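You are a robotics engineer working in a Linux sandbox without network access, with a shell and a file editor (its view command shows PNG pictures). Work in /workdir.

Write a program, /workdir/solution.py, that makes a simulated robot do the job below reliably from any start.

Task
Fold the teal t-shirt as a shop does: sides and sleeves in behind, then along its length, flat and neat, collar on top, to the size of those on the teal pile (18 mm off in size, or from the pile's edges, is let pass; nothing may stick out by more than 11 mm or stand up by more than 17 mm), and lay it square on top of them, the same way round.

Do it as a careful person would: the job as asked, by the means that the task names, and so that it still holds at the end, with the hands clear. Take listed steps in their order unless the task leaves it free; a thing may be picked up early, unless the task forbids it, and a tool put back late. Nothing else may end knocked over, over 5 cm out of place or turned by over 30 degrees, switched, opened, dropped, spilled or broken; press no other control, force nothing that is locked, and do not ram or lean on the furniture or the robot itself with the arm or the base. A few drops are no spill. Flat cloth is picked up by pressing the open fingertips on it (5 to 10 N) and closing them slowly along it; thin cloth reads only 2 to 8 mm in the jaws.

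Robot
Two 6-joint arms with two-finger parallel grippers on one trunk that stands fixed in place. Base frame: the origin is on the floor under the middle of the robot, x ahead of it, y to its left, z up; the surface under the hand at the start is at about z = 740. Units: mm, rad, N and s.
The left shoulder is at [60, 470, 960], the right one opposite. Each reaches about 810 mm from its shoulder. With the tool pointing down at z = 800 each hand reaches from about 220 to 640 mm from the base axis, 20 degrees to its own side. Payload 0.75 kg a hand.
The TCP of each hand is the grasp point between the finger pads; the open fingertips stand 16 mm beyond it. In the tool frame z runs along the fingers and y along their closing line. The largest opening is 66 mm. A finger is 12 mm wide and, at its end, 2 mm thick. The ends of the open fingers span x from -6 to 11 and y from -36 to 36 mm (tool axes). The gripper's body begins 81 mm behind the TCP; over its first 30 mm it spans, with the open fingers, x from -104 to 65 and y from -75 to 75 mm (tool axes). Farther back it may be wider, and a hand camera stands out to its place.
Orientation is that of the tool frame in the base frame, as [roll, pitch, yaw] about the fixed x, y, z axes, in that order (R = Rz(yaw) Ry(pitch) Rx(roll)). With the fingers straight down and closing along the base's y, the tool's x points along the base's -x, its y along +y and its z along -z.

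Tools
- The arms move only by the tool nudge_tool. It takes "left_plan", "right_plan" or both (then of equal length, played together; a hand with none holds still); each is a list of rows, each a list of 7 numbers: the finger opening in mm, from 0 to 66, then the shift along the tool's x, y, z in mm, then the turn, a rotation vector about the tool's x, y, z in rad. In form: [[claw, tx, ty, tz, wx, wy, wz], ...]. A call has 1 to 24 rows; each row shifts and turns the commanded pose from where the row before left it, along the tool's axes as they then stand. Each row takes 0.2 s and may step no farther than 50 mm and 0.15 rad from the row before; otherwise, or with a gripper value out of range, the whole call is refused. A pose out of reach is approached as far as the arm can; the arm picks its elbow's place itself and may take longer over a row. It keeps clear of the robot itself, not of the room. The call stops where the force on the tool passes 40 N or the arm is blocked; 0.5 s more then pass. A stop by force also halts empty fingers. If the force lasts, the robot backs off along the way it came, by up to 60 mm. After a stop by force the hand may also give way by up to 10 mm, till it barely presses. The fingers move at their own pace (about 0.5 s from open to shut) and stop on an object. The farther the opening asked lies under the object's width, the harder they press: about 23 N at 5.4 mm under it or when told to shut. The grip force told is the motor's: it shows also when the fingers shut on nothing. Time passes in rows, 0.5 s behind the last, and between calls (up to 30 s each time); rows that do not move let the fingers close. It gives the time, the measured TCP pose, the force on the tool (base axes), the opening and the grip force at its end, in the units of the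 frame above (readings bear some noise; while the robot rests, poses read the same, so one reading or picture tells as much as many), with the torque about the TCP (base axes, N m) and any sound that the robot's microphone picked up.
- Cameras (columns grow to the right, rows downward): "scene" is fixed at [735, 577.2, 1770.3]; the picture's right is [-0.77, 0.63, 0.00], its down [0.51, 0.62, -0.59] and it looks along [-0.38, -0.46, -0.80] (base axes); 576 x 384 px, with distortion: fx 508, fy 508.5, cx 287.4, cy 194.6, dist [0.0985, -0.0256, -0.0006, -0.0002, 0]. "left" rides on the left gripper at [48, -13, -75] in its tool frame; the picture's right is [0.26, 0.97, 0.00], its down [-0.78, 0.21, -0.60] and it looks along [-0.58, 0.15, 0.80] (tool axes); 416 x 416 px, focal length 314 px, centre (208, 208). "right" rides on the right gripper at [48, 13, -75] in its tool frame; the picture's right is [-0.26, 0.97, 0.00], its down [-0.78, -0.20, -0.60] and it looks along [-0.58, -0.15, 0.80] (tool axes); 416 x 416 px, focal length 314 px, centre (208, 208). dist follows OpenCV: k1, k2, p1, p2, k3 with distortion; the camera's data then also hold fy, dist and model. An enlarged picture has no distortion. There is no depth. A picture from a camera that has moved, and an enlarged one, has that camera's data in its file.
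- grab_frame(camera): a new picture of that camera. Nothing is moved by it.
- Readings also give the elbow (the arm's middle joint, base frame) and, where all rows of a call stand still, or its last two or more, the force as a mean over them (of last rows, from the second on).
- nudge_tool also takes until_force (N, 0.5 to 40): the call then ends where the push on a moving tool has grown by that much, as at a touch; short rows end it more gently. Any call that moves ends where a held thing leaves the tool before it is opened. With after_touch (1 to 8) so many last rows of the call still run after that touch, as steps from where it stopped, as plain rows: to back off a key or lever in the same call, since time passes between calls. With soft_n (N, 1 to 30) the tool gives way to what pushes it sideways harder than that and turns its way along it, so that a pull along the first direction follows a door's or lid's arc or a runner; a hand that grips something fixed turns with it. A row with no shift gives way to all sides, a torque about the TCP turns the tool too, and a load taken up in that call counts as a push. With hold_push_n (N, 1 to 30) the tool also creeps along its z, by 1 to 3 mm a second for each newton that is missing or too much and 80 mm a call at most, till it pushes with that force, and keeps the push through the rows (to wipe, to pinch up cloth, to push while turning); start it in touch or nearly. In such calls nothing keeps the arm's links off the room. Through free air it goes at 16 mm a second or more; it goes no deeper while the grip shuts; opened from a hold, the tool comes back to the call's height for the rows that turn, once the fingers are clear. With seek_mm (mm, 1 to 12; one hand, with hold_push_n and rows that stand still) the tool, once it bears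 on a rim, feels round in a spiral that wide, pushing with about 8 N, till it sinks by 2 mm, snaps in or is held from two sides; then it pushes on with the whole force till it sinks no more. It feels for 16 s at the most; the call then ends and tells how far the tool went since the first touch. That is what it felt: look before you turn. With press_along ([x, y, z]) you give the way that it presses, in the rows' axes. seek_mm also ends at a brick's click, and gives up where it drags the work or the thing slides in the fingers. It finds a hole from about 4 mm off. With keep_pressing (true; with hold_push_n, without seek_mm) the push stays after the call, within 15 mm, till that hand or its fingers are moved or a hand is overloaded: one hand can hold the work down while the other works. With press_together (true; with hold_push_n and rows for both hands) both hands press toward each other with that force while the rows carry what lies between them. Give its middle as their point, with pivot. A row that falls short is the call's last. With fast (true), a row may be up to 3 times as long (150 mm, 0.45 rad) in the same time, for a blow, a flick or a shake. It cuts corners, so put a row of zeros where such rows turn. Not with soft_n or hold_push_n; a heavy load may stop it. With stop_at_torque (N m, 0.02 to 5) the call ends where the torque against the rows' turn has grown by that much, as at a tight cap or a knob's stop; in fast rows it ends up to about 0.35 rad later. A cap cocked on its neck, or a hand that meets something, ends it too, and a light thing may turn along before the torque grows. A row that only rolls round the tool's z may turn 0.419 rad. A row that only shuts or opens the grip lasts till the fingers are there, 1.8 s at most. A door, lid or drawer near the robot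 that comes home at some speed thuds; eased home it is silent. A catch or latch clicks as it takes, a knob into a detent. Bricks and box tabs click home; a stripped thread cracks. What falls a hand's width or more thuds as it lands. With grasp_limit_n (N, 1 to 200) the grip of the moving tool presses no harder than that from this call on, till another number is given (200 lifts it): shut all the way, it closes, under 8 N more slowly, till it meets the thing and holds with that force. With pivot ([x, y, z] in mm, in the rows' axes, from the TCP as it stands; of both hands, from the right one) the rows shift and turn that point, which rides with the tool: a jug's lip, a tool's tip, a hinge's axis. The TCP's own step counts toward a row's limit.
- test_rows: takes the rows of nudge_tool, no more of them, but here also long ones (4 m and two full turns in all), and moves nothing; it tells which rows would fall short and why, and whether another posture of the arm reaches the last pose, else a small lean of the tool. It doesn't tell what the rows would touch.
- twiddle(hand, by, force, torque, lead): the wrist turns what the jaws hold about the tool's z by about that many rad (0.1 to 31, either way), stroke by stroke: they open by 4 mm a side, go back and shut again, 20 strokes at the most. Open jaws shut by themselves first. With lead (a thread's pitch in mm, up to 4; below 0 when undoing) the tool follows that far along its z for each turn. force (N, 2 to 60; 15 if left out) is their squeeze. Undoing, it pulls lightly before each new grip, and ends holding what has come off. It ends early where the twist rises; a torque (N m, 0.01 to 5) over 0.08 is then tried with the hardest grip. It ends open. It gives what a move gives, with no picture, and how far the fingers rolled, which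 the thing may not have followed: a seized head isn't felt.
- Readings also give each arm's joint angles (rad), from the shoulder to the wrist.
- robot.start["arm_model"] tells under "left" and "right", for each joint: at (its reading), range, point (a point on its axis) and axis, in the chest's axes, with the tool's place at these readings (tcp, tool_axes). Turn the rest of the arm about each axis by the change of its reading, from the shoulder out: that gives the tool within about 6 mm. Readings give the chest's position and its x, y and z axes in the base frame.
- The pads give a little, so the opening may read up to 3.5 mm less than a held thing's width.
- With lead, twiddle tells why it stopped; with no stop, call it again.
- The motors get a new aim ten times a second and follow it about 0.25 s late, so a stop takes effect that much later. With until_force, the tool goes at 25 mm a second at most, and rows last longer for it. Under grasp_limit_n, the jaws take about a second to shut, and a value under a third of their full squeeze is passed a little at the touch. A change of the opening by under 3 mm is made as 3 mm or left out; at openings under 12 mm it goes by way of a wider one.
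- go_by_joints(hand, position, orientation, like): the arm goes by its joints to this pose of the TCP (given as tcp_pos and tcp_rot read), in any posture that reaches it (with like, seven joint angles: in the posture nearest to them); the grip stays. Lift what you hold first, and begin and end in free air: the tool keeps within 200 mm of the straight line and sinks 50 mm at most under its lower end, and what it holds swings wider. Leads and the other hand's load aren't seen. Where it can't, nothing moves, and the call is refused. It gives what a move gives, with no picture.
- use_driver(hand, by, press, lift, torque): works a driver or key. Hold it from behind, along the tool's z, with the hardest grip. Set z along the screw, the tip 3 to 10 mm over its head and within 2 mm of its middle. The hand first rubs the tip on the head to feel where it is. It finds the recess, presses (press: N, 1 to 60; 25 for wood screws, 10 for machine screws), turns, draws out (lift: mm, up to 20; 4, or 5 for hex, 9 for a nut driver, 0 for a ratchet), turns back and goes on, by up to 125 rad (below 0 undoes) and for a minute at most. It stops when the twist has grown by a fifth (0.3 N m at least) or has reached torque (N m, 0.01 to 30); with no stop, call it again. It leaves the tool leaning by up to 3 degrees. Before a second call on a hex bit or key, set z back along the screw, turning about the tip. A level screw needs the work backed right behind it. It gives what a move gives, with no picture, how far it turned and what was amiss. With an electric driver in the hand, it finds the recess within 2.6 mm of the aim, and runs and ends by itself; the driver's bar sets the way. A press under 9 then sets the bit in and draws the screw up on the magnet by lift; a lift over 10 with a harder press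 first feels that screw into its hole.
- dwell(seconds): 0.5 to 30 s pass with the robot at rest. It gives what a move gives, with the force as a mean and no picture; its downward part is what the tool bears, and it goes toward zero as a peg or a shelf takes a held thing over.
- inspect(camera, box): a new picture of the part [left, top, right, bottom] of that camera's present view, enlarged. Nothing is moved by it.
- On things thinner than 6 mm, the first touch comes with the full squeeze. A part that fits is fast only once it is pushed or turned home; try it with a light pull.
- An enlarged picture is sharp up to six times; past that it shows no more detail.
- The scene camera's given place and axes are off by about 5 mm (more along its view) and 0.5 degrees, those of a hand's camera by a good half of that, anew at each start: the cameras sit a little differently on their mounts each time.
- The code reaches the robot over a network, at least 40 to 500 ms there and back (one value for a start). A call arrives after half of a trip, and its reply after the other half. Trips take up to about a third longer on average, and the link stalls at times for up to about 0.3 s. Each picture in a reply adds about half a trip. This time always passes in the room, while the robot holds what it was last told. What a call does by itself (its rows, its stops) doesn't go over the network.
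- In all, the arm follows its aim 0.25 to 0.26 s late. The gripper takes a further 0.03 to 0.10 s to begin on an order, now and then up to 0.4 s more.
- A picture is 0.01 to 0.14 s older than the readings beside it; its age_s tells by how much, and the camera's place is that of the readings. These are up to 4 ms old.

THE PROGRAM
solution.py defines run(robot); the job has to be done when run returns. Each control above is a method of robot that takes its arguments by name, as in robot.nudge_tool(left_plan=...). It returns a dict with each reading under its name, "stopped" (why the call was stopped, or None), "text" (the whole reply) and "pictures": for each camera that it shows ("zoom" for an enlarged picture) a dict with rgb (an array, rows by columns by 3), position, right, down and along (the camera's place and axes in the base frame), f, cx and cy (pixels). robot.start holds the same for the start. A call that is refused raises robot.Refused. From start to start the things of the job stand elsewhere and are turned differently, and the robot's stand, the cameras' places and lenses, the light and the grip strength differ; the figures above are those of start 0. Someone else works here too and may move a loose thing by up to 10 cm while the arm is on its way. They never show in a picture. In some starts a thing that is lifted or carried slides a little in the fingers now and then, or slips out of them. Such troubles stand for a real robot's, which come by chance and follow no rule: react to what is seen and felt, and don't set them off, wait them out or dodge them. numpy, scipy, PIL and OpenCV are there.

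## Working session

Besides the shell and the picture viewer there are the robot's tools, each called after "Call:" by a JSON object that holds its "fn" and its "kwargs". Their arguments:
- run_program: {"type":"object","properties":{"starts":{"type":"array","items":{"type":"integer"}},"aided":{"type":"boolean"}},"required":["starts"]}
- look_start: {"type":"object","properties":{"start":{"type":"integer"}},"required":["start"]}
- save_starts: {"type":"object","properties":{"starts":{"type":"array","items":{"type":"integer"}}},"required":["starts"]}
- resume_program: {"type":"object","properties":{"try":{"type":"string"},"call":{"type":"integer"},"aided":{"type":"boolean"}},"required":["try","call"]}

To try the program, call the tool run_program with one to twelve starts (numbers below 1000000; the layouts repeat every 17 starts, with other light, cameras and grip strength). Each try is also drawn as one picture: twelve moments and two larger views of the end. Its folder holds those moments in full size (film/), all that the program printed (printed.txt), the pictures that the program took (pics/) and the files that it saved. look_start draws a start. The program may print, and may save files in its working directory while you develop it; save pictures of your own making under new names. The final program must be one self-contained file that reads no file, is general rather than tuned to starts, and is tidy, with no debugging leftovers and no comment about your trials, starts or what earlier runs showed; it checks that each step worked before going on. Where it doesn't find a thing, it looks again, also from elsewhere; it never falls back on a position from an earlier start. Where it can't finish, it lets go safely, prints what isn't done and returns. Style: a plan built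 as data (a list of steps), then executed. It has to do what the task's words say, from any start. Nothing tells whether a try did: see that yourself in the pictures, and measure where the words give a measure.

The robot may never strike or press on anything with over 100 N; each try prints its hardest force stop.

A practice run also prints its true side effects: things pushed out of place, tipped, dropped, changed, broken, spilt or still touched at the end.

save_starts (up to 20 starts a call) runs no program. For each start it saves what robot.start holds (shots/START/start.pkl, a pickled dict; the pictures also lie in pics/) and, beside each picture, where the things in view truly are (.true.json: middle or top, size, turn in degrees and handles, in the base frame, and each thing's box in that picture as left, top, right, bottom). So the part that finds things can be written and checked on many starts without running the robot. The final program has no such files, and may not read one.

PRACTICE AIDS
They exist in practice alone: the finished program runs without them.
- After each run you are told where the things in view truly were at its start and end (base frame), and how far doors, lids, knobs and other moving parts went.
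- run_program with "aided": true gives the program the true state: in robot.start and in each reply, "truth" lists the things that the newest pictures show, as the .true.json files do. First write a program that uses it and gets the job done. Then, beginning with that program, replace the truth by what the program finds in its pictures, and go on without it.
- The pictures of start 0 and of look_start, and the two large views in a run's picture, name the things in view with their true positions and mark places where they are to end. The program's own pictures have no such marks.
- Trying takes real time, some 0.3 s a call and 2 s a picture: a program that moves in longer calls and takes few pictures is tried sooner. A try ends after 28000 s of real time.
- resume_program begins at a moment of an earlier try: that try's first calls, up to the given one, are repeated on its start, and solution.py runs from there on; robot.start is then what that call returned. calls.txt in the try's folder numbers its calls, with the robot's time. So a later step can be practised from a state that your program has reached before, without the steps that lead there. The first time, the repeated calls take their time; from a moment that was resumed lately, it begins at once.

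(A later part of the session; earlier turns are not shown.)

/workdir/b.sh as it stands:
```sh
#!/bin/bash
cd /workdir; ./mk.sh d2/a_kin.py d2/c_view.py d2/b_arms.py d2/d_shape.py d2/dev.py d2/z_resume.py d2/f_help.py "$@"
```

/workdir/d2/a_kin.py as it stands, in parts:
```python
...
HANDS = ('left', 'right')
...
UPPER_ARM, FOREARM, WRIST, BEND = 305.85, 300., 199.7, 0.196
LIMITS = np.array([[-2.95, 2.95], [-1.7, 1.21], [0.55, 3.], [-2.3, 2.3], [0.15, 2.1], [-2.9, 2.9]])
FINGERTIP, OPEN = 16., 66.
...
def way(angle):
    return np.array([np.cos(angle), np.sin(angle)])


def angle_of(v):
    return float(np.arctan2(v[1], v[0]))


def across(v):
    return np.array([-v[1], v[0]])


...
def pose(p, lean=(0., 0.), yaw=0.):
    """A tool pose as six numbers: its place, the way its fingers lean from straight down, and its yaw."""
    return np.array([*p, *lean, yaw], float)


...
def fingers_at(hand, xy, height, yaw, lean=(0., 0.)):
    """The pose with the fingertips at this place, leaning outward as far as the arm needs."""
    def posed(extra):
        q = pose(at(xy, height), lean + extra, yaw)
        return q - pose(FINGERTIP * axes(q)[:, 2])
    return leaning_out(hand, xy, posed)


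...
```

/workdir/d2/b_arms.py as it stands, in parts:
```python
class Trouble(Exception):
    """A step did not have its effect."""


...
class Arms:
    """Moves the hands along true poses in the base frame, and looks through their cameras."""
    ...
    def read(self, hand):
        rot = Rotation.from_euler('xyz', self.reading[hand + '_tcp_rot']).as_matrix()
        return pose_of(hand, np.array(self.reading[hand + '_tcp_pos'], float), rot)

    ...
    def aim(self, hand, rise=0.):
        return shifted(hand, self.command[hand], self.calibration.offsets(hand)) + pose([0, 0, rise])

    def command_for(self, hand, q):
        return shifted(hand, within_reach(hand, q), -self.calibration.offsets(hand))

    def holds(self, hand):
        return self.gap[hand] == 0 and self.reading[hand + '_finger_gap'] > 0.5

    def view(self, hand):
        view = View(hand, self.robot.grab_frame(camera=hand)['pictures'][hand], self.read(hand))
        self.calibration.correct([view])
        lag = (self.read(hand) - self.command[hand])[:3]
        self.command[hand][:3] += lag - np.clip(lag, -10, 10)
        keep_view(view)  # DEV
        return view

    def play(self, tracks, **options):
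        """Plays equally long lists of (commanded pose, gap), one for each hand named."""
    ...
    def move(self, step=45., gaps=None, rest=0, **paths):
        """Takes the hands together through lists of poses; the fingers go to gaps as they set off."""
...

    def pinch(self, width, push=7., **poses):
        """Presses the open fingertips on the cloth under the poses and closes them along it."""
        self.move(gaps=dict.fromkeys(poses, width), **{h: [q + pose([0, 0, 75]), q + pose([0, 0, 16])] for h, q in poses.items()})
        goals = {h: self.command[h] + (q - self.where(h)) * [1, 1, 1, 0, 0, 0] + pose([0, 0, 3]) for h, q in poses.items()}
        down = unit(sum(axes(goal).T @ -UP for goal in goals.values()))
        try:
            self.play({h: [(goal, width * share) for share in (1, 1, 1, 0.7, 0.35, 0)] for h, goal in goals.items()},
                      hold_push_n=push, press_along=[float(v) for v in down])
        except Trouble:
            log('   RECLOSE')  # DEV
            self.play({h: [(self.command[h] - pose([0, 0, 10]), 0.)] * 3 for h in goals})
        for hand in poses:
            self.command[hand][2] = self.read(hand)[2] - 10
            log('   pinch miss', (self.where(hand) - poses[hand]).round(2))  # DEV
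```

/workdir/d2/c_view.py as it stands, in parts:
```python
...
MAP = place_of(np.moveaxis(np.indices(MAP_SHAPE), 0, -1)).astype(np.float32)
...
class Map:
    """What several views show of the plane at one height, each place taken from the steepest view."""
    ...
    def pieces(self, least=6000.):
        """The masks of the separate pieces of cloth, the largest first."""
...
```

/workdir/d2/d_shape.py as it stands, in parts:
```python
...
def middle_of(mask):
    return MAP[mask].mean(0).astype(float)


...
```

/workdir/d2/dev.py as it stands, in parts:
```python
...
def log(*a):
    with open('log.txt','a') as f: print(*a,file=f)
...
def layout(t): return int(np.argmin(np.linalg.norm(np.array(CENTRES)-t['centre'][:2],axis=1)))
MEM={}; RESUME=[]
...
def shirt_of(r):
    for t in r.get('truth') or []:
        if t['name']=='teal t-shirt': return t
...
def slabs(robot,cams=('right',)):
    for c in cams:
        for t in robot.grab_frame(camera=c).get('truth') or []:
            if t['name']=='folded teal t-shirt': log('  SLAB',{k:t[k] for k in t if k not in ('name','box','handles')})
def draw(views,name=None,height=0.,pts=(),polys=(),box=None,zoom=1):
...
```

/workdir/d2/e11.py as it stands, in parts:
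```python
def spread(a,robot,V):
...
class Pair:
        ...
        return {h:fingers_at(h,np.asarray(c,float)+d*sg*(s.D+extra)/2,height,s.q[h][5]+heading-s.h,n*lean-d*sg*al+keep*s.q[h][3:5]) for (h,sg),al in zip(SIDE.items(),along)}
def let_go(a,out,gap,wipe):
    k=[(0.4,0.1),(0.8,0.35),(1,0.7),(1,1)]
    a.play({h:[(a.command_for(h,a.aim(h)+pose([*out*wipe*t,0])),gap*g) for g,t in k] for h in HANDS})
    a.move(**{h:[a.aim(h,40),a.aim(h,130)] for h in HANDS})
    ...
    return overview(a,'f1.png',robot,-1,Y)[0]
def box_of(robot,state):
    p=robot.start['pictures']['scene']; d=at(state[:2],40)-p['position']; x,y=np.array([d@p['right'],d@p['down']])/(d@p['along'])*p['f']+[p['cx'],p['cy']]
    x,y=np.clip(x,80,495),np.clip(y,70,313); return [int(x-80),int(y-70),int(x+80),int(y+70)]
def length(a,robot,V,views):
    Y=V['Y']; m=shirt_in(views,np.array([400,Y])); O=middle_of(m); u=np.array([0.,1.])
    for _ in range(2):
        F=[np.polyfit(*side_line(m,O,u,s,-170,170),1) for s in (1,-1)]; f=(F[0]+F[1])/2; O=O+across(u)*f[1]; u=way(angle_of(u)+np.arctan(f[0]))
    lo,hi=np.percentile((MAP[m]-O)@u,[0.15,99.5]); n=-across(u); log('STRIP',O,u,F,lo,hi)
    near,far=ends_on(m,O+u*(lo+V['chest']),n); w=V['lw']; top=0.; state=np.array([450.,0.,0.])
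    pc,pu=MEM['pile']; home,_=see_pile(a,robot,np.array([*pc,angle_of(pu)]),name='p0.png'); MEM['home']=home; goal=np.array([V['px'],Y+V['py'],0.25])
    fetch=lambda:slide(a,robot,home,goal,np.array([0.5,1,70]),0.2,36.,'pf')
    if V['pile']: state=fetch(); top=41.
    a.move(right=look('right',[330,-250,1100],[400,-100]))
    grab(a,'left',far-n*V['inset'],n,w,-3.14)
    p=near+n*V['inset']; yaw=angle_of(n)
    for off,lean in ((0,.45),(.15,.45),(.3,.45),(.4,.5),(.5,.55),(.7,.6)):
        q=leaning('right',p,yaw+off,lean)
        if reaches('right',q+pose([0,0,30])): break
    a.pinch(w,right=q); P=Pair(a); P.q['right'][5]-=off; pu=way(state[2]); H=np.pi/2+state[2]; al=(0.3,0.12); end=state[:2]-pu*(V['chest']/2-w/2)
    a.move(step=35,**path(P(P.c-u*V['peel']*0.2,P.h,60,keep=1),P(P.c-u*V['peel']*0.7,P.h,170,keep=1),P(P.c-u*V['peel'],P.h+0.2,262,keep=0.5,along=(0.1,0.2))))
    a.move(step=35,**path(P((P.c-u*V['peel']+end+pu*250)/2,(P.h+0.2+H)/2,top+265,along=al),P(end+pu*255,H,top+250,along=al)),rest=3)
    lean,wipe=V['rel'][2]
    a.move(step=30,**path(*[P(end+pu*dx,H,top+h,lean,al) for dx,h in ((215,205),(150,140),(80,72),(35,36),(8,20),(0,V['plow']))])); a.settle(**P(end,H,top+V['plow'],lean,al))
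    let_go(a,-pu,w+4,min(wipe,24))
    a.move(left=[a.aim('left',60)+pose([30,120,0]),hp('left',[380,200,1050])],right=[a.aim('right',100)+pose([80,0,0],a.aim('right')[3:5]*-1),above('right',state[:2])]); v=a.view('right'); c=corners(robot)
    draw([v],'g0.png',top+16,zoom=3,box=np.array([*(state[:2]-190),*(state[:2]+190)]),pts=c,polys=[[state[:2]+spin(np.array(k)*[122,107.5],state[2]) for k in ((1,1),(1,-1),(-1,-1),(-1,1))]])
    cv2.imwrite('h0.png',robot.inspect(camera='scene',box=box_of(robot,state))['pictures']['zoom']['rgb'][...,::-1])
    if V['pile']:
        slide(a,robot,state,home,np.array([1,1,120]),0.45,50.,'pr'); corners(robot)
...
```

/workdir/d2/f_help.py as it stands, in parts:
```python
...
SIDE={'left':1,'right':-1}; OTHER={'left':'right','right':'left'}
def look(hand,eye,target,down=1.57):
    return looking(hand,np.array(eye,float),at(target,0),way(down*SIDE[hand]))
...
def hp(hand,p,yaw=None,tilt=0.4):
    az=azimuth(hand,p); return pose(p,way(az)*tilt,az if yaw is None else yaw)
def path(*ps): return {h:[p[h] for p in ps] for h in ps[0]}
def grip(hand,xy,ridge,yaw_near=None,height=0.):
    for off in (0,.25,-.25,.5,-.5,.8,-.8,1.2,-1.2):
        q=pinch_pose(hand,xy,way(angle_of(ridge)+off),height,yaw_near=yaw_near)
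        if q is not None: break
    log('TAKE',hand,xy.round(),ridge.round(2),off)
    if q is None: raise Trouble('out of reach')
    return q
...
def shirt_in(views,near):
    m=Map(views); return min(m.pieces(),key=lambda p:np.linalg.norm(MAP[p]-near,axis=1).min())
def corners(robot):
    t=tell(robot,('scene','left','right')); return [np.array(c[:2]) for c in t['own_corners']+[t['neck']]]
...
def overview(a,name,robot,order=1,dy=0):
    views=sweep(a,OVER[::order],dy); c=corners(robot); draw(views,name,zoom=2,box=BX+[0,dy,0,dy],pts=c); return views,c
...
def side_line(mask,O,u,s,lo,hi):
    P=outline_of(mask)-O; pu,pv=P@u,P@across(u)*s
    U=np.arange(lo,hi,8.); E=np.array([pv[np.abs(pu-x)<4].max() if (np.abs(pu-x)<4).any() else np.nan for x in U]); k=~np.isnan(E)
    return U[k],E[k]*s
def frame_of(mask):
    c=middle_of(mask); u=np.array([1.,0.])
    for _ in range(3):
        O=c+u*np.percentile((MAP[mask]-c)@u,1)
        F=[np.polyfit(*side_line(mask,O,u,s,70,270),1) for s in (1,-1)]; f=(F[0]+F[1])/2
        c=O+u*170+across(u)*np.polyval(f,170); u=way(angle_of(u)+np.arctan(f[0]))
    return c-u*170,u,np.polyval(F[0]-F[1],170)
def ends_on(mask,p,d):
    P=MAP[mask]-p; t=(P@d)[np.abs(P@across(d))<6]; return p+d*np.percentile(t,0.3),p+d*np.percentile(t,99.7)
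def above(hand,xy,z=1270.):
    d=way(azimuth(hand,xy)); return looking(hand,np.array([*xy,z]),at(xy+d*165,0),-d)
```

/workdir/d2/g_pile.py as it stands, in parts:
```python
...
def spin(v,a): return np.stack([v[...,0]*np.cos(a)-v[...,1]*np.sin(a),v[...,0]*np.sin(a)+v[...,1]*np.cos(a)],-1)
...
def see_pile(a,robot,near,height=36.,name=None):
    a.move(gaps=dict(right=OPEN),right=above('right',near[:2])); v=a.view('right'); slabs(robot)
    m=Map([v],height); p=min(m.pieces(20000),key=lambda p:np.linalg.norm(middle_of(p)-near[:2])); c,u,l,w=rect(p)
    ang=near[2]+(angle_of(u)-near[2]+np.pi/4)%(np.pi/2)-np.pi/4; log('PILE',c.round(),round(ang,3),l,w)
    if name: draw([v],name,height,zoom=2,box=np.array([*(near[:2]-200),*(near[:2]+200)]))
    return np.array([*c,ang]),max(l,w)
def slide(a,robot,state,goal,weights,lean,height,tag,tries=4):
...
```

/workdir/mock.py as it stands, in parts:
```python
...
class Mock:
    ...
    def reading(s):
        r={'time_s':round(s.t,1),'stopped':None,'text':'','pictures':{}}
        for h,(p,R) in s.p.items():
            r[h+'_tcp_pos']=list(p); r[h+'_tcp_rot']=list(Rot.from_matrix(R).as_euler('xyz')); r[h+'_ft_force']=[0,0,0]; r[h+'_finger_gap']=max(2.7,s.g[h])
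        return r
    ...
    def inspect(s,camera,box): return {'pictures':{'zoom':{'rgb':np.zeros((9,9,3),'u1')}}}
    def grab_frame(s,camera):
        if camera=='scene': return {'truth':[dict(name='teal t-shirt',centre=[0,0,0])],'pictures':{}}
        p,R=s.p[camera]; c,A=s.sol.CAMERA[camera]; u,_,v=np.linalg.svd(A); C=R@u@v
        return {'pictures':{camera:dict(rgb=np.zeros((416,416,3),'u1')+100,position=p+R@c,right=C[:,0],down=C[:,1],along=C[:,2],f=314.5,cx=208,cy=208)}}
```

View /tmp/b.png

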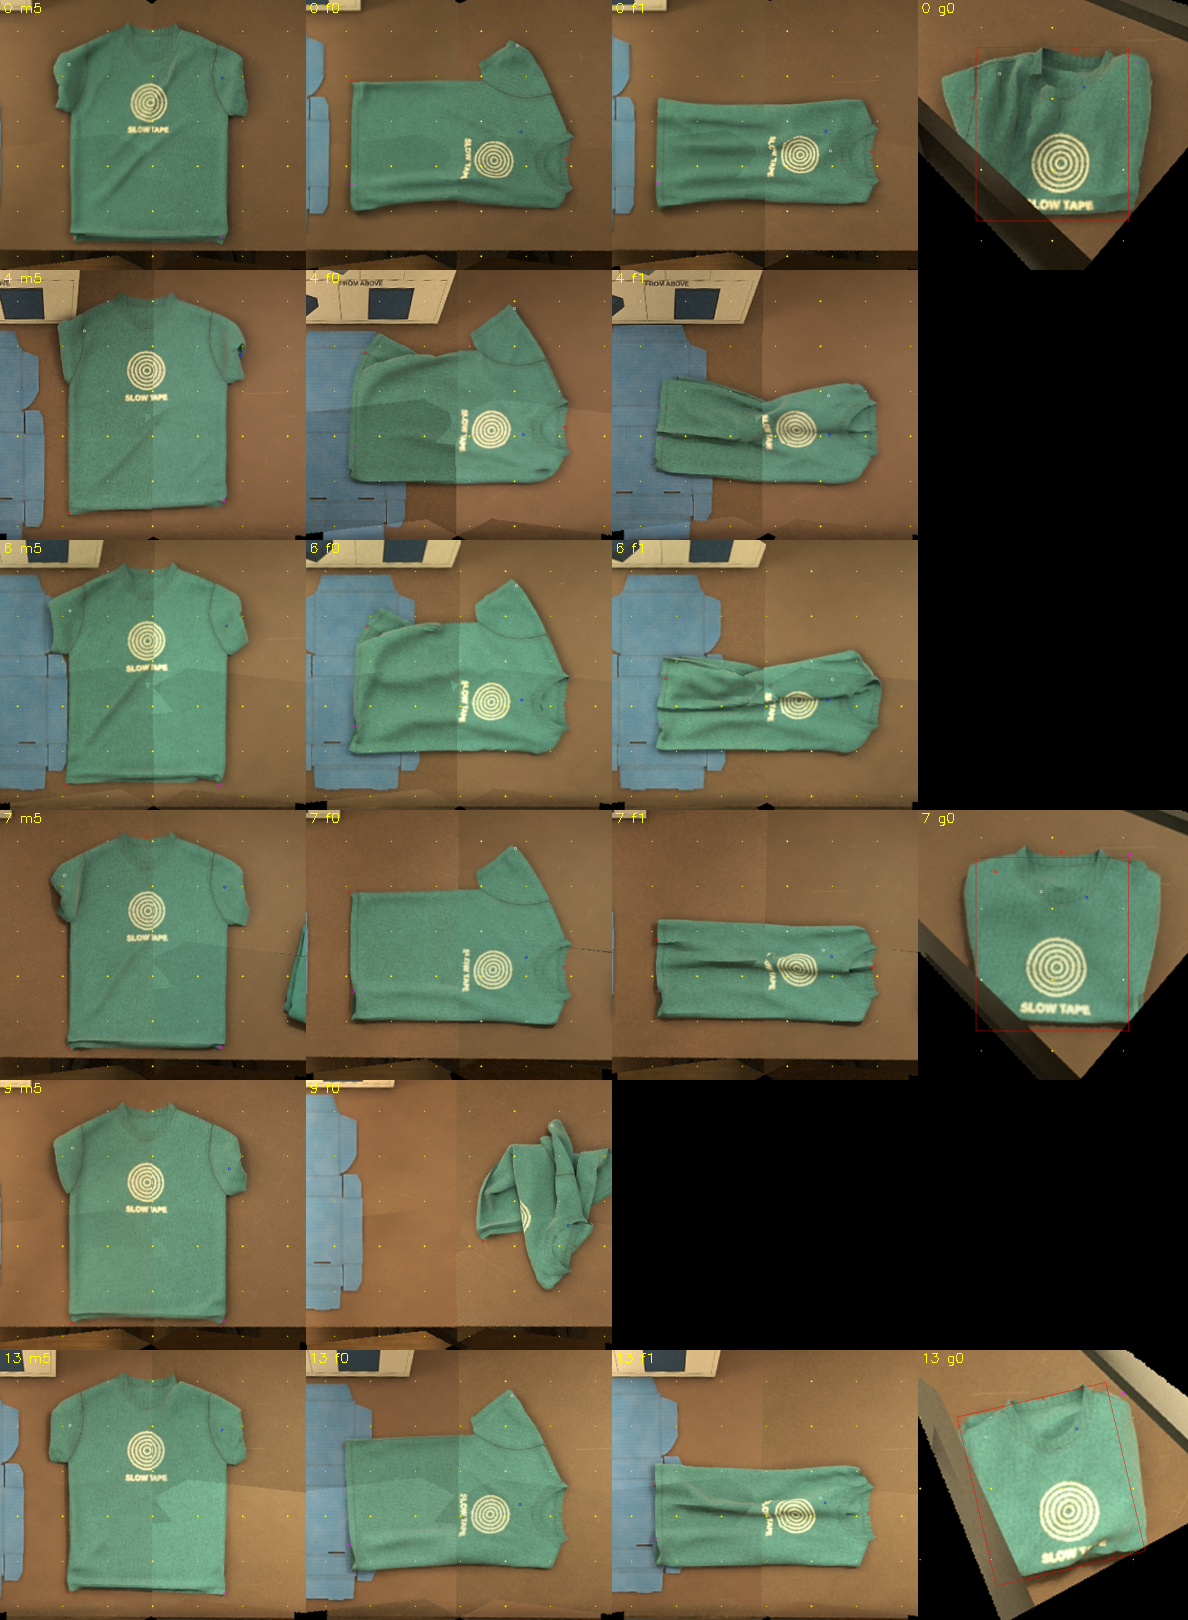

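View /workdir/runs/014_start13/film.png

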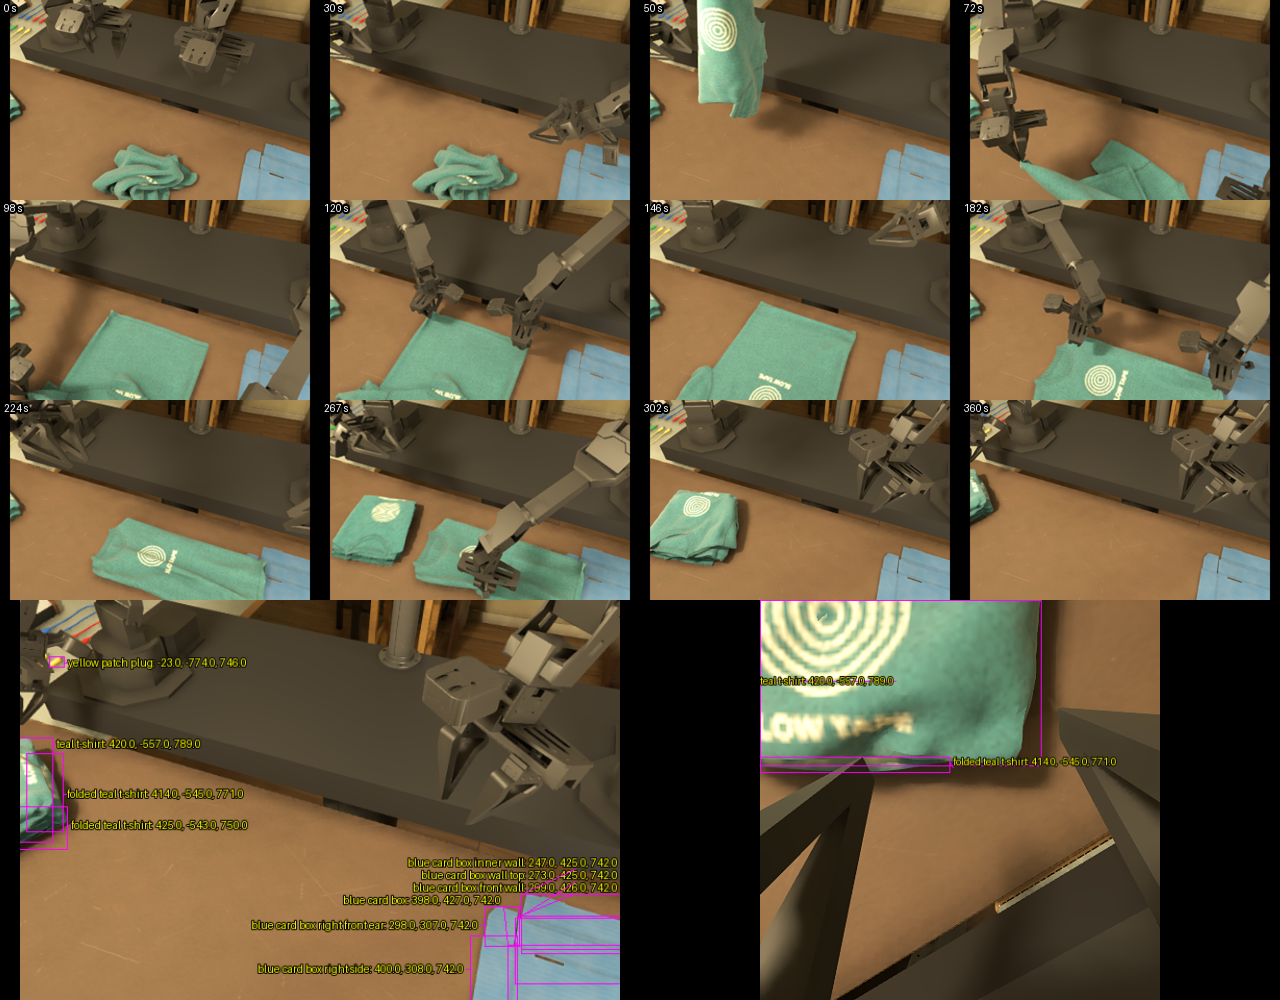

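```bash
cd /workdir; python3 - <<'E'
import re
s=open('d2/a_kin.py').read()
s=s.replace("[-1.7, 1.21], [0.55, 3.]","[-1.7, 1.16], [0.58, 3.]"); open('d2/a_kin.py','w').write(s)
s=open('d2/b_arms.py').read()
s=s.replace("def pinch(self, width, push=7., **poses):","def pinch(self, width, push=7., creep=None, **poses):")
s=s.replace("""            self.play({h: [(goal, width * share) for share in (1, 1, 1, 0.7, 0.35, 0)] for h, goal in goals.items()},""",
"""            drift = {h: pose([*(creep or {}).get(h, (0, 0)), 0]) for h in poses}
            self.play({h: [(goal + drift[h] * gone, width * share) for gone, share in CLOSING] for h, goal in goals.items()},""")
s=s.replace("class Trouble(","CLOSING = ((0, 1), (0, 1), (0.2, 1), (0.55, 0.7), (0.9, 0.35), (1, 0))\n\n\nclass Trouble(")
open('d2/b_arms.py','w').write(s)
s=open('d2/dev.py').read()
s=s.replace("KEPT=[]","    if off>=60 or r['stopped']: log('   TEXT',r['text'][:420].replace(chr(10),' / '))\nKEPT=[]"); open('d2/dev.py','w').write(s)
E
python3 - <<'E'
s=open('/workdir/d2/e11.py').read()
head=s[:s.index('def let_go')]
box=s[s.index('def box_of'):s.index('def length')]
new='''def soft(f,*a,**k):
    try: f(*a,**k)
    except Trouble as e: log('SOFT',e)
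def let_go(a,out,gap):
    k=[(0.3,0.3),(0.65,0.65),(1,1),(1,1)]
    soft(a.play,{h:[(a.command_for(h,a.aim(h)+pose([*out[h]*t,0])),gap*g) for g,t in k] for h in HANDS})
    a.move(**{h:[a.aim(h,40),a.aim(h,130)] for h in HANDS})
def firm(a,w,poses,deeper,push=7.,creep=None):
    for n in range(3):
        a.pinch(w,push,creep,**poses)
        poses={h:q+pose([*deeper[h],0]) for h,q in poses.items() if not a.holds(h)}
        log('GAPS',[a.reading[h+'_finger_gap'] for h in HANDS])
        if not poses: return
    raise Trouble('empty')
def sides(a,robot,V,views):
    m=shirt_in(views,np.array([450,0])); O,u,W0=frame_of(m); W=V['W']; w=V['sw']; log('FRAME',O,u,W0)
    p,q=ends_on(m,O-across(u)*107,u); log('LINE',p,q)
    a.move(right=look('right',[480,-330,1100],[600,-100]))
    firm(a,w,dict(left=grip('left',p+u*V['end'],u,0.)),dict(left=u*8)); firm(a,w,dict(right=grip('right',q-u*(V['end']+3),u,0.)),dict(right=-u*8))
    P=Pair(a); X=V['X']+w/2; Y=V['Y']; H=np.pi/2
    a.move(**path(P(P.c+[3,10],P.h,70,keep=1),P(P.c+[5,45],P.h-0.3,180,keep=0.5),P((490,0),H+0.77,300),P((590,Y-25),H+0.3,385),P((X+368,Y),H+0.1,372)),rest=3)
    lean,wipe=V['rel'][0]
    a.move(step=38,**path(*[P((X+dx,Y),H+0.03*(h>280),h,lean,(0,-0.3*(dx<200))) for dx,h in ((338,290),(278,240),(197,165),(152,125),(90,70),(48,35))]))
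    soft(a.move,step=25,**path(P((X+18,Y),H,16,lean,(0,-.3)),P((X,Y),H,V['low'],lean,(0,-.3)))); soft(a.settle,**P((X,Y),H,V['low'],lean,(0,-.3)))
    let_go(a,dict.fromkeys(HANDS,np.array([-wipe,0.])),w+4)
    views,c=overview(a,'f0.png',robot,1,Y); m=shirt_in(views,np.array([450,Y]))
    O=np.array([X,Y]); u=np.array([0.,1.]); f=np.polyfit(*side_line(m,O,u,1,-170,170),1); O=O+across(u)*f[1]; u=way(angle_of(u)+np.arctan(f[0])); n=-across(u)
    p,q=ends_on(m,O+n*W,u); log('LINE',O,u,p,q,np.median(side_line(m,O,u,-1,20,170)[1]))
    firm(a,w,dict(left=grip('left',q-u*V['end'],u,-1.57),right=grip('right',p+u*(V['end']+3),u,1.57)),dict(left=-u*8,right=u*8))
    P=Pair(a); lean,wipe=V['rel'][1]; H=angle_of(u); c=O+n*W+u*((P.c-O)@u); at_=lambda dx,h,l=0.:P(c+n*(dx+V['back']),H,h,l)
    a.move(step=35,**path(at_(-10,45),at_(-50,105),at_(-110,155),at_(-165,V['apex'])),rest=2)
    soft(a.move,step=28,**path(*[at_(dx,h,-lean) for dx,h in ((-135,138),(-92,85),(-50,42),(-14,17),(0,V['low']))])); soft(a.settle,**at_(0,V['low'],-lean))
    let_go(a,dict.fromkeys(HANDS,n*wipe),w+4)
    return overview(a,'f1.png',robot,-1,Y)[0]
def axis_of(m,half):
    O=middle_of(m); u=np.array([0.,1.])
    for _ in range(2):
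        F=[np.polyfit(*side_line(m,O,u,s,-half,half),1) for s in (1,-1)]; f=(F[0]+F[1])/2; O=O+across(u)*f[1]; u=way(angle_of(u)+np.arctan(f[0]))
    lo,hi=np.percentile((MAP[m]-O)@u,[0.15,99.5]); log('STRIP',O,u,F,lo,hi); return O+u*lo,u,hi-lo
def scoop(a,m,p,u,w,out,tilt,creep,skew=0.):
    n=-across(u); edges=dict(zip(('right','left'),ends_on(m,p,n))); inward={h:spin(-n*s,-s*skew) for h,s in SIDE.items()}; poses={}
    for h,s in SIDE.items():
        xy=edges[h]+inward[h]*(w/2-out); q=grip(h,xy,across(inward[h]),-s*1.57); poses[h]=fingers_at(h,xy,2.,q[5],q[3:5]+inward[h]*tilt)
    log('EDGES',edges); firm(a,w,poses,{h:inward[h]*6 for h in HANDS},8.,{h:inward[h]*creep for h in HANDS})
    return Pair(a),(edges['left']+edges['right'])/2
def shot(a,robot,name,c,top,hand='right',ang=None):
    v=a.view(hand); t=corners(robot)
    draw([v],name+'.png',top+16,zoom=3,box=np.array([*(c-180),*(c+180)]),pts=t,polys=[] if ang is None else [[c+spin(np.array(k)*[122,107.5],ang) for k in ((1,1),(1,-1),(-1,-1),(-1,1))]])
    cv2.imwrite(name+'z.png',robot.inspect(camera='scene',box=box_of(robot,c))['pictures']['zoom']['rgb'][...,::-1]); return v
def peek(robot,name):
    cv2.imwrite(name+'.png',robot.grab_frame(camera='scene')['pictures']['scene']['rgb'][40:,60:460,::-1]); corners(robot)
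def length(a,robot,V,views):
    m=shirt_in(views,np.array([400,V['Y']])); T,u,L=axis_of(m,170); H=angle_of(-across(u)); ye=V['ye']; w=V['lw']
    line=lambda y:T+u*(y-T[1])/u[1]; hf=V['hf']
    if not hf:
        t=V['t']; P,c=scoop(a,m,T+u*(L-t),u,*V['sc']); y=c[1]; go=lambda y,h,k=0.:P(line(y),H,h,along=(.14,.14),keep=k)
        a.move(step=38,**path(go(y-20,55,.7),go(y-90,t,.3),go(ye-12,t+18)),rest=2)
        soft(a.move,step=28,**path(go(ye+22,t-15),go(ye+t*.6,t*.45),go(ye+t-5,10)))
        let_go(a,{h:way(H)*s*V['sc'][3] for h,s in SIDE.items()},V['sc'][0]); peek(robot,'k0')
    P,c=scoop(a,m,T+u*V['sh'],u,*V['sc']); y=c[1]; Lp=L-V['sh']; go=lambda y,h,k=0.:P(line(y),H,h,along=(.14,.14),keep=k)
    if hf:
        off={350:160,400:80,450:0}[hf]; y0=ye-off-25; z=hf+Lp-429
        a.move(**path(go(y+15,60,.8),go(y+30,200,.4),go(y0,z)),rest=2); peek(robot,'k0')
        a.move(step=40,**path(go(ye+max(off,35)+10,min(z,Lp-22)),go(ye+150+off*.35,285)))
    else: a.move(**path(go(y+25,60,.8),go(y+100,210,.4),go(ye+110,290),go(ye+175,262)))
    F=ye+226; r=238-V['sh']; a.move(step=35,**path(go(F+18,r+2)),rest=1); peek(robot,'k1')
    soft(a.move,step=28,**path(go(F-25,r-12),go(F-r*.5,r*.62),go(F-r+18,48),go(F-r,V['llow']))); soft(a.settle,**go(F-r,V['llow']))
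    let_go(a,{h:way(H)*s*V['sc'][3] for h,s in SIDE.items()},V['sc'][0]); c=line(ye+107)
    a.move(left=[a.aim('left',60),above('left',c,1230.)],right=[a.aim('right',60),hp('right',[380,-260,1080])])
    return shot(a,robot,'g0',c,0.,'left',-np.pi/2),c
def transfer(a,robot,V,v,c):
    m=min(Map([v],12.).pieces(),key=lambda p:np.linalg.norm(middle_of(p)-c)); T,u,L=axis_of(m,60); edge=MAP[m][:,1].min()
    pc,pu=MEM['pile']; home,_=see_pile(a,robot,np.array([*pc,angle_of(pu)]),name='p0.png'); MEM['home']=home
    state=slide(a,robot,home,np.array([405,edge-138,0.]),np.array([0.4,0.8,70]),0.2,36.,'pf'); top=41.
    a.move(left=hp('left',[440,150,950],-1.2),right=hp('right',[320,-120,950],1.2))
    P,c=scoop(a,m,T+u*V['th'],u,*V['tc']); pu=way(state[2]); H=np.pi/2+state[2]; r=L-V['th']; end=state[:2]+pu*(L/2-V['th']); al=(.2,.14)
    log('TARGET',state,L,end)
    a.move(step=35,**path(P(P.c+u*10,P.h,50,keep=1),P(P.c+u*50,P.h,150,keep=.6),P(P.c+u*40,P.h+.25,r+35,along=al,keep=.3)))
    x=end-pu*(r+V['short']); a.move(step=35,**path(P((P.c+x)/2,(P.h+H)/2,top+r+30,along=al),P(x,H,top+r+12,along=al)),rest=3); peek(robot,'k2')
    soft(a.move,step=28,**path(*[P(end-pu*dx,H,top+h,along=al) for dx,h in ((r*.85,r*.88),(r*.45,r*.56),(20,48),(0,V['plow']))])); soft(a.settle,**P(end,H,top+V['plow'],along=al))
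    let_go(a,{h:way(H)*s*V['tc'][3] for h,s in SIDE.items()},V['tc'][0])
    a.move(left=[a.aim('left',60)+pose([0,80,0]),hp('left',[380,250,1050])],right=[a.aim('right',100),above('right',state[:2])])
    shot(a,robot,'g1',state[:2],top,'right',state[2]); slabs(robot)
    slide(a,robot,state,home,np.array([1,1,120]),0.45,50.,'pr',3); corners(robot)
def run(robot):
    a=Arms(robot); t=shirt_of(robot.start); L=layout(t); MEM['L']=L
    order=[0,1,2,4,5,6,7,9,11,13,15,16]; n=order.index(L)
    V=dict(y0={7:15,11:25,5:-25,6:-25,15:-40}.get(L,0),sleeves=450,hw=32.,hd=17,hemlow=-3,W=(196,202)[n%2],sw=34.,end=17,X=280,Y=75,low=(6,10)[n//2%2],back=(0,-6)[n%2],apex=(172,185)[n//3%2],
           rel=((0.35,14),((0.,14),(0.3,14))[n//6]),ye=0,lw=38.,hf=(350,0,400,350,0,400,450,0,350,400,0,450)[n],t=(105,135)[n%2],sh=52,
           sc=((38.,13,0.1,14),(38.,6,0.,6))[n//2%2],llow=(8,16)[n//4%2],th=(52,60)[n//3%2],tc=((44.,12,0.14,17),(50.,14,0.22,20),(44.,12,0.14,17,0.6))[n%3],short=(25,5)[n//2%2],plow=(2,8)[n%2])
    log('layout',L,V)
    try: transfer(a,robot,V,*length(a,robot,V,sides(a,robot,V,spread(a,robot,V))))
    except Trouble as e: print('trouble',e)
'''
open('/workdir/d2/e12.py','w').write(head+box+new)
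E
./b.sh d2/g_pile.py d2/e12.py
cd /tmp/m; python3 - <<'E'
s=open('t.py').read()
s=s.replace("HOME={0:","HOME={2:(415,-638,-.42),0:")
s=s.replace("cur[0]=(X>295)&(X<(571 if name=='f0.png' else 510))&(Y<y+222)&(Y>y-250+abs(X-402)*0.25)","cur[0]=(X>280)&(X<(556 if name=='f0.png' else 486))&(Y<y+240)&(Y>y-239+abs(X-383)*0.25)\n        if name=='g0.png': cur[0]=(X>280)&(X<490)&(Y<226)&(Y>-12+abs(X-383)*0.1)")
open('t.py','w').write(s)
s=open('/workdir/mock.py').read()
s=s.replace("'pictures':{}}\n        p,R=s.p[camera]","'pictures':{'scene':{'rgb':np.zeros((384,576,3),'u1')}}}\n        p,R=s.p[camera]")
open('/workdir/mock.py','w').write(s)
E
python3 t.py 0,1,2,7,16 2>&1 | cut -c1-190 | head -120
```

```text
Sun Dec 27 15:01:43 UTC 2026
PUSH [ 518.   -534.     -0.14] [ 405. -148.    0.] 312 -> 8 1 -43.199999999999996 [ 393.59 -148.27    0.06]
PUSH [ 393.59 -148.27    0.06] [ 405. -148.    0.] 6 -> 1 0 51.13333333333333 [ 403.58 -147.96   -0.  ]
PUSH [ 393.59 -148.27    0.06] [ 518.   -534.     -0.14] 406 -> 17 3 -33.6 [ 504.71 -533.37   -0.2 ]
PUSH [ 504.71 -533.37   -0.2 ] [ 518.   -534.     -0.14] 15 -> 1 0 -47.2 [ 518.67 -534.36   -0.14]
PUSH [ 518.67 -534.36   -0.14] [ 518.   -534.     -0.14] 1 -> 5 2 0.0 [ 512.73 -533.53   -0.14]
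PUSH [ 455.   -520.      0.55] [ 405. -148.    0.] 301 -> 8 1 23.999999999999993 [ 408.4  -147.61   -0.1 ]
PUSH [ 408.4  -147.61   -0.1 ] [ 405. -148.    0.] 7 -> 3 2 -59.0 [ 398.43 -146.99   -0.02]
PUSH [ 408.4  -147.61   -0.1 ] [ 455.   -520.      0.55] 383 -> 19 3 0.0 [ 459.54 -512.53    0.68]
PUSH [ 459.54 -512.53    0.68] [ 455.   -520.      0.55] 18 -> 4 2 59.0 [ 453.86 -520.76    0.55]
PUSH [ 453.86 -520.76    0.55] [ 455.   -520.      0.55] 1 -> 5 0 7.866666666666665 [ 458.97 -517.61    0.55]
PUSH [ 415.   -638.     -0.42] [ 405. -148.    0.] 393 -> 14 1 -33.6 [ 406.57 -162.88   -0.04]
PUSH [ 406.57 -162.88   -0.04] [ 405. -148.    0.] 12 -> 1 1 -24.000000000000004 [ 406.89 -148.88   -0.  ]
PUSH [ 406.89 -148.88   -0.  ] [ 405. -148.    0.] 1 -> 2 2 0.0 [ 400.89 -148.88   -0.  ]
PUSH [ 406.89 -148.88   -0.  ] [ 415.   -638.     -0.42] 492 -> 20 3 -19.200000000000003 [ 409.74 -622.19   -0.49]
PUSH [ 409.74 -622.19   -0.49] [ 415.   -638.     -0.42] 18 -> 8 0 23.599999999999994 [ 417.84 -633.6    -0.42]
PUSH [ 417.84 -633.6    -0.42] [ 415.   -638.     -0.42] 5 -> 1 3 0.0 [ 415.39 -639.08   -0.42]
PUSH [ 401.   -412.     -0.25] [ 405. -148.    0.] 212 -> 4 1 -19.200000000000003 [ 402.42 -146.93    0.04]
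PUSH [ 402.42 -146.93    0.04] [ 405. -148.    0.] 3 -> 2 0 51.13333333333333 [ 408.42 -146.81   -0.  ]
PUSH [ 402.42 -146.93    0.04] [ 401.   -412.     -0.25] 267 -> 13 3 -4.799999999999999 [ 401.41 -411.28   -0.35]
PUSH [ 401.41 -411.28   -0.35] [ 401.   -412.     -0.25] 12 -> 7 3 -72.0 [ 398.99 -416.77   -0.28]
PUSH [ 495.   -508.      0.54] [ 405. -148.    0.] 293 -> 8 1 14.399999999999997 [ 395.17 -146.59    0.1 ]
PUSH [ 395.17 -146.59    0.1 ] [ 405. -148.    0.] 8 -> 2 0 59.0 [ 405.15 -145.98    0.02]
PUSH [ 395.17 -146.59    0.1 ] [ 495.   -508.      0.54] 379 -> 11 3 0.0 [ 491.15 -507.79    0.62]
PUSH [ 491.15 -507.79    0.62] [ 495.   -508.      0.54] 10 -> 5 3 72.0 [ 495.39 -512.03    0.55]
0
  JUMP t 303.6 right [ 335.59 -546.89  786.41    0.44   -0.09   -3.34] [-0.3  -0.05  2.66  0.51  0.09  2.54] [-0.3   0.14  2.67  2.76  0.12  0.29]
  JUMP t 309.8 right [ 345.46 -557.8   811.41    0.45   -0.06   -3.28] [-0.36  0.24  2.61  2.57  0.18  0.36] [-0.36  0.05  2.61  1.15  0.11  1.79]
  JUMP t 309.8 right [ 342.16 -557.34  853.41    0.45   -0.06   -3.28] [-0.36  0.05  2.61  1.15  0.11  1.79] [-0.37 -0.13  2.59  0.38  0.27  2.56]
313.8
1
324.09999999999997
2
  UNREACH t 282.0 right [ 300.94 -233.21  983.92    0.      0.14    3.74] [ 0.71 -0.1   1.95  0.11  1.2  -3.06]
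  UNREACH t 282.0 right [ 317.09 -233.23  967.      0.      0.14    3.74] [ 0.68 -0.04  1.94  0.12  1.15 -3.1 ]
  UNREACH t 282.0 right [ 335.29 -233.25  952.44    0.      0.14    3.74] [ 0.65  0.02  1.92  0.12  1.12 -3.14]
  UNREACH t 282.0 right [ 353.49 -233.27  937.88    0.      0.14    3.74] [0.62 0.08 1.89 0.13 1.09 3.11]
  UNREACH t 282.0 right [ 371.69 -233.29  923.32    0.      0.14   -2.54] [0.59 0.15 1.86 0.13 1.06 3.07]
  UNREACH t 288.8 right [ 470.9  -247.84 1032.32    0.01    0.15   -2.67] [0.44 0.32 1.24 0.13 1.51 3.1 ]
  UNREACH t 288.8 right [ 470.02 -245.27 1035.8     0.03    0.16    3.5 ] [ 0.44  0.31  1.24  0.13  1.49 -3.05]
  JUMP t 338.1 right [ 274.1  -523.69  823.41    0.4    -0.21    2.65] [-0.09 -0.43  2.81 -0.47  0.38 -2.33] [-0.09 -0.22  2.86 -1.1   0.19 -1.69]
  JUMP t 338.1 right [ 276.75 -525.09  786.41    0.4    -0.21    2.65] [-0.09 -0.22  2.86 -1.1   0.19 -1.69] [-0.1   0.03  2.87 -2.4   0.24 -0.37]
  JUMP t 342.7 right [ 273.82 -543.39  811.41    0.41   -0.18    2.72] [-0.28  0.16  2.86 -2.95  0.33 -0.05] [-0.27 -0.14  2.86 -1.98  0.07 -1.03]
  JUMP t 342.7 right [ 270.78 -542.03  853.41    0.41   -0.18    2.72] [-0.27 -0.14  2.86 -1.98  0.07 -1.03] [-0.27 -0.39  2.82 -0.24  0.28 -2.78]
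356.0999999999999
7
298.80000000000007
16
  UNREACH t 257.7 right [ 282.11 -242.69  992.84   -0.01    0.14    3.84] [ 0.73 -0.16  1.99  0.12  1.24  3.13]
  UNREACH t 257.7 right [ 282.11 -242.69  992.84   -0.01    0.14    3.84] [ 0.73 -0.16  1.99  0.12  1.24  3.13]
  UNREACH t 257.7 right [ 282.11 -242.69  992.84   -0.01    0.14    3.84] [ 0.73 -0.16  1.99  0.12  1.24  3.13]
  UNREACH t 257.7 right [ 282.11 -242.69  992.84   -0.01    0.14    3.84] [ 0.73 -0.16  1.99  0.12  1.24  3.13]
  UNREACH t 261.6 right [ 297.59 -241.15  976.4    -0.01    0.14   -2.44] [ 0.7  -0.11  1.98  0.12  1.19  3.1 ]
  UNREACH t 261.6 right [ 313.06 -239.61  959.96   -0.01    0.14   -2.44] [ 0.67 -0.05  1.98  0.13  1.14  3.06]
  UNREACH t 268.4 right [ 460.07 -237.01 1041.55    0.02    0.16    3.59] [ 0.47  0.3   1.24  0.14  1.52 -3.13]
296.3
```

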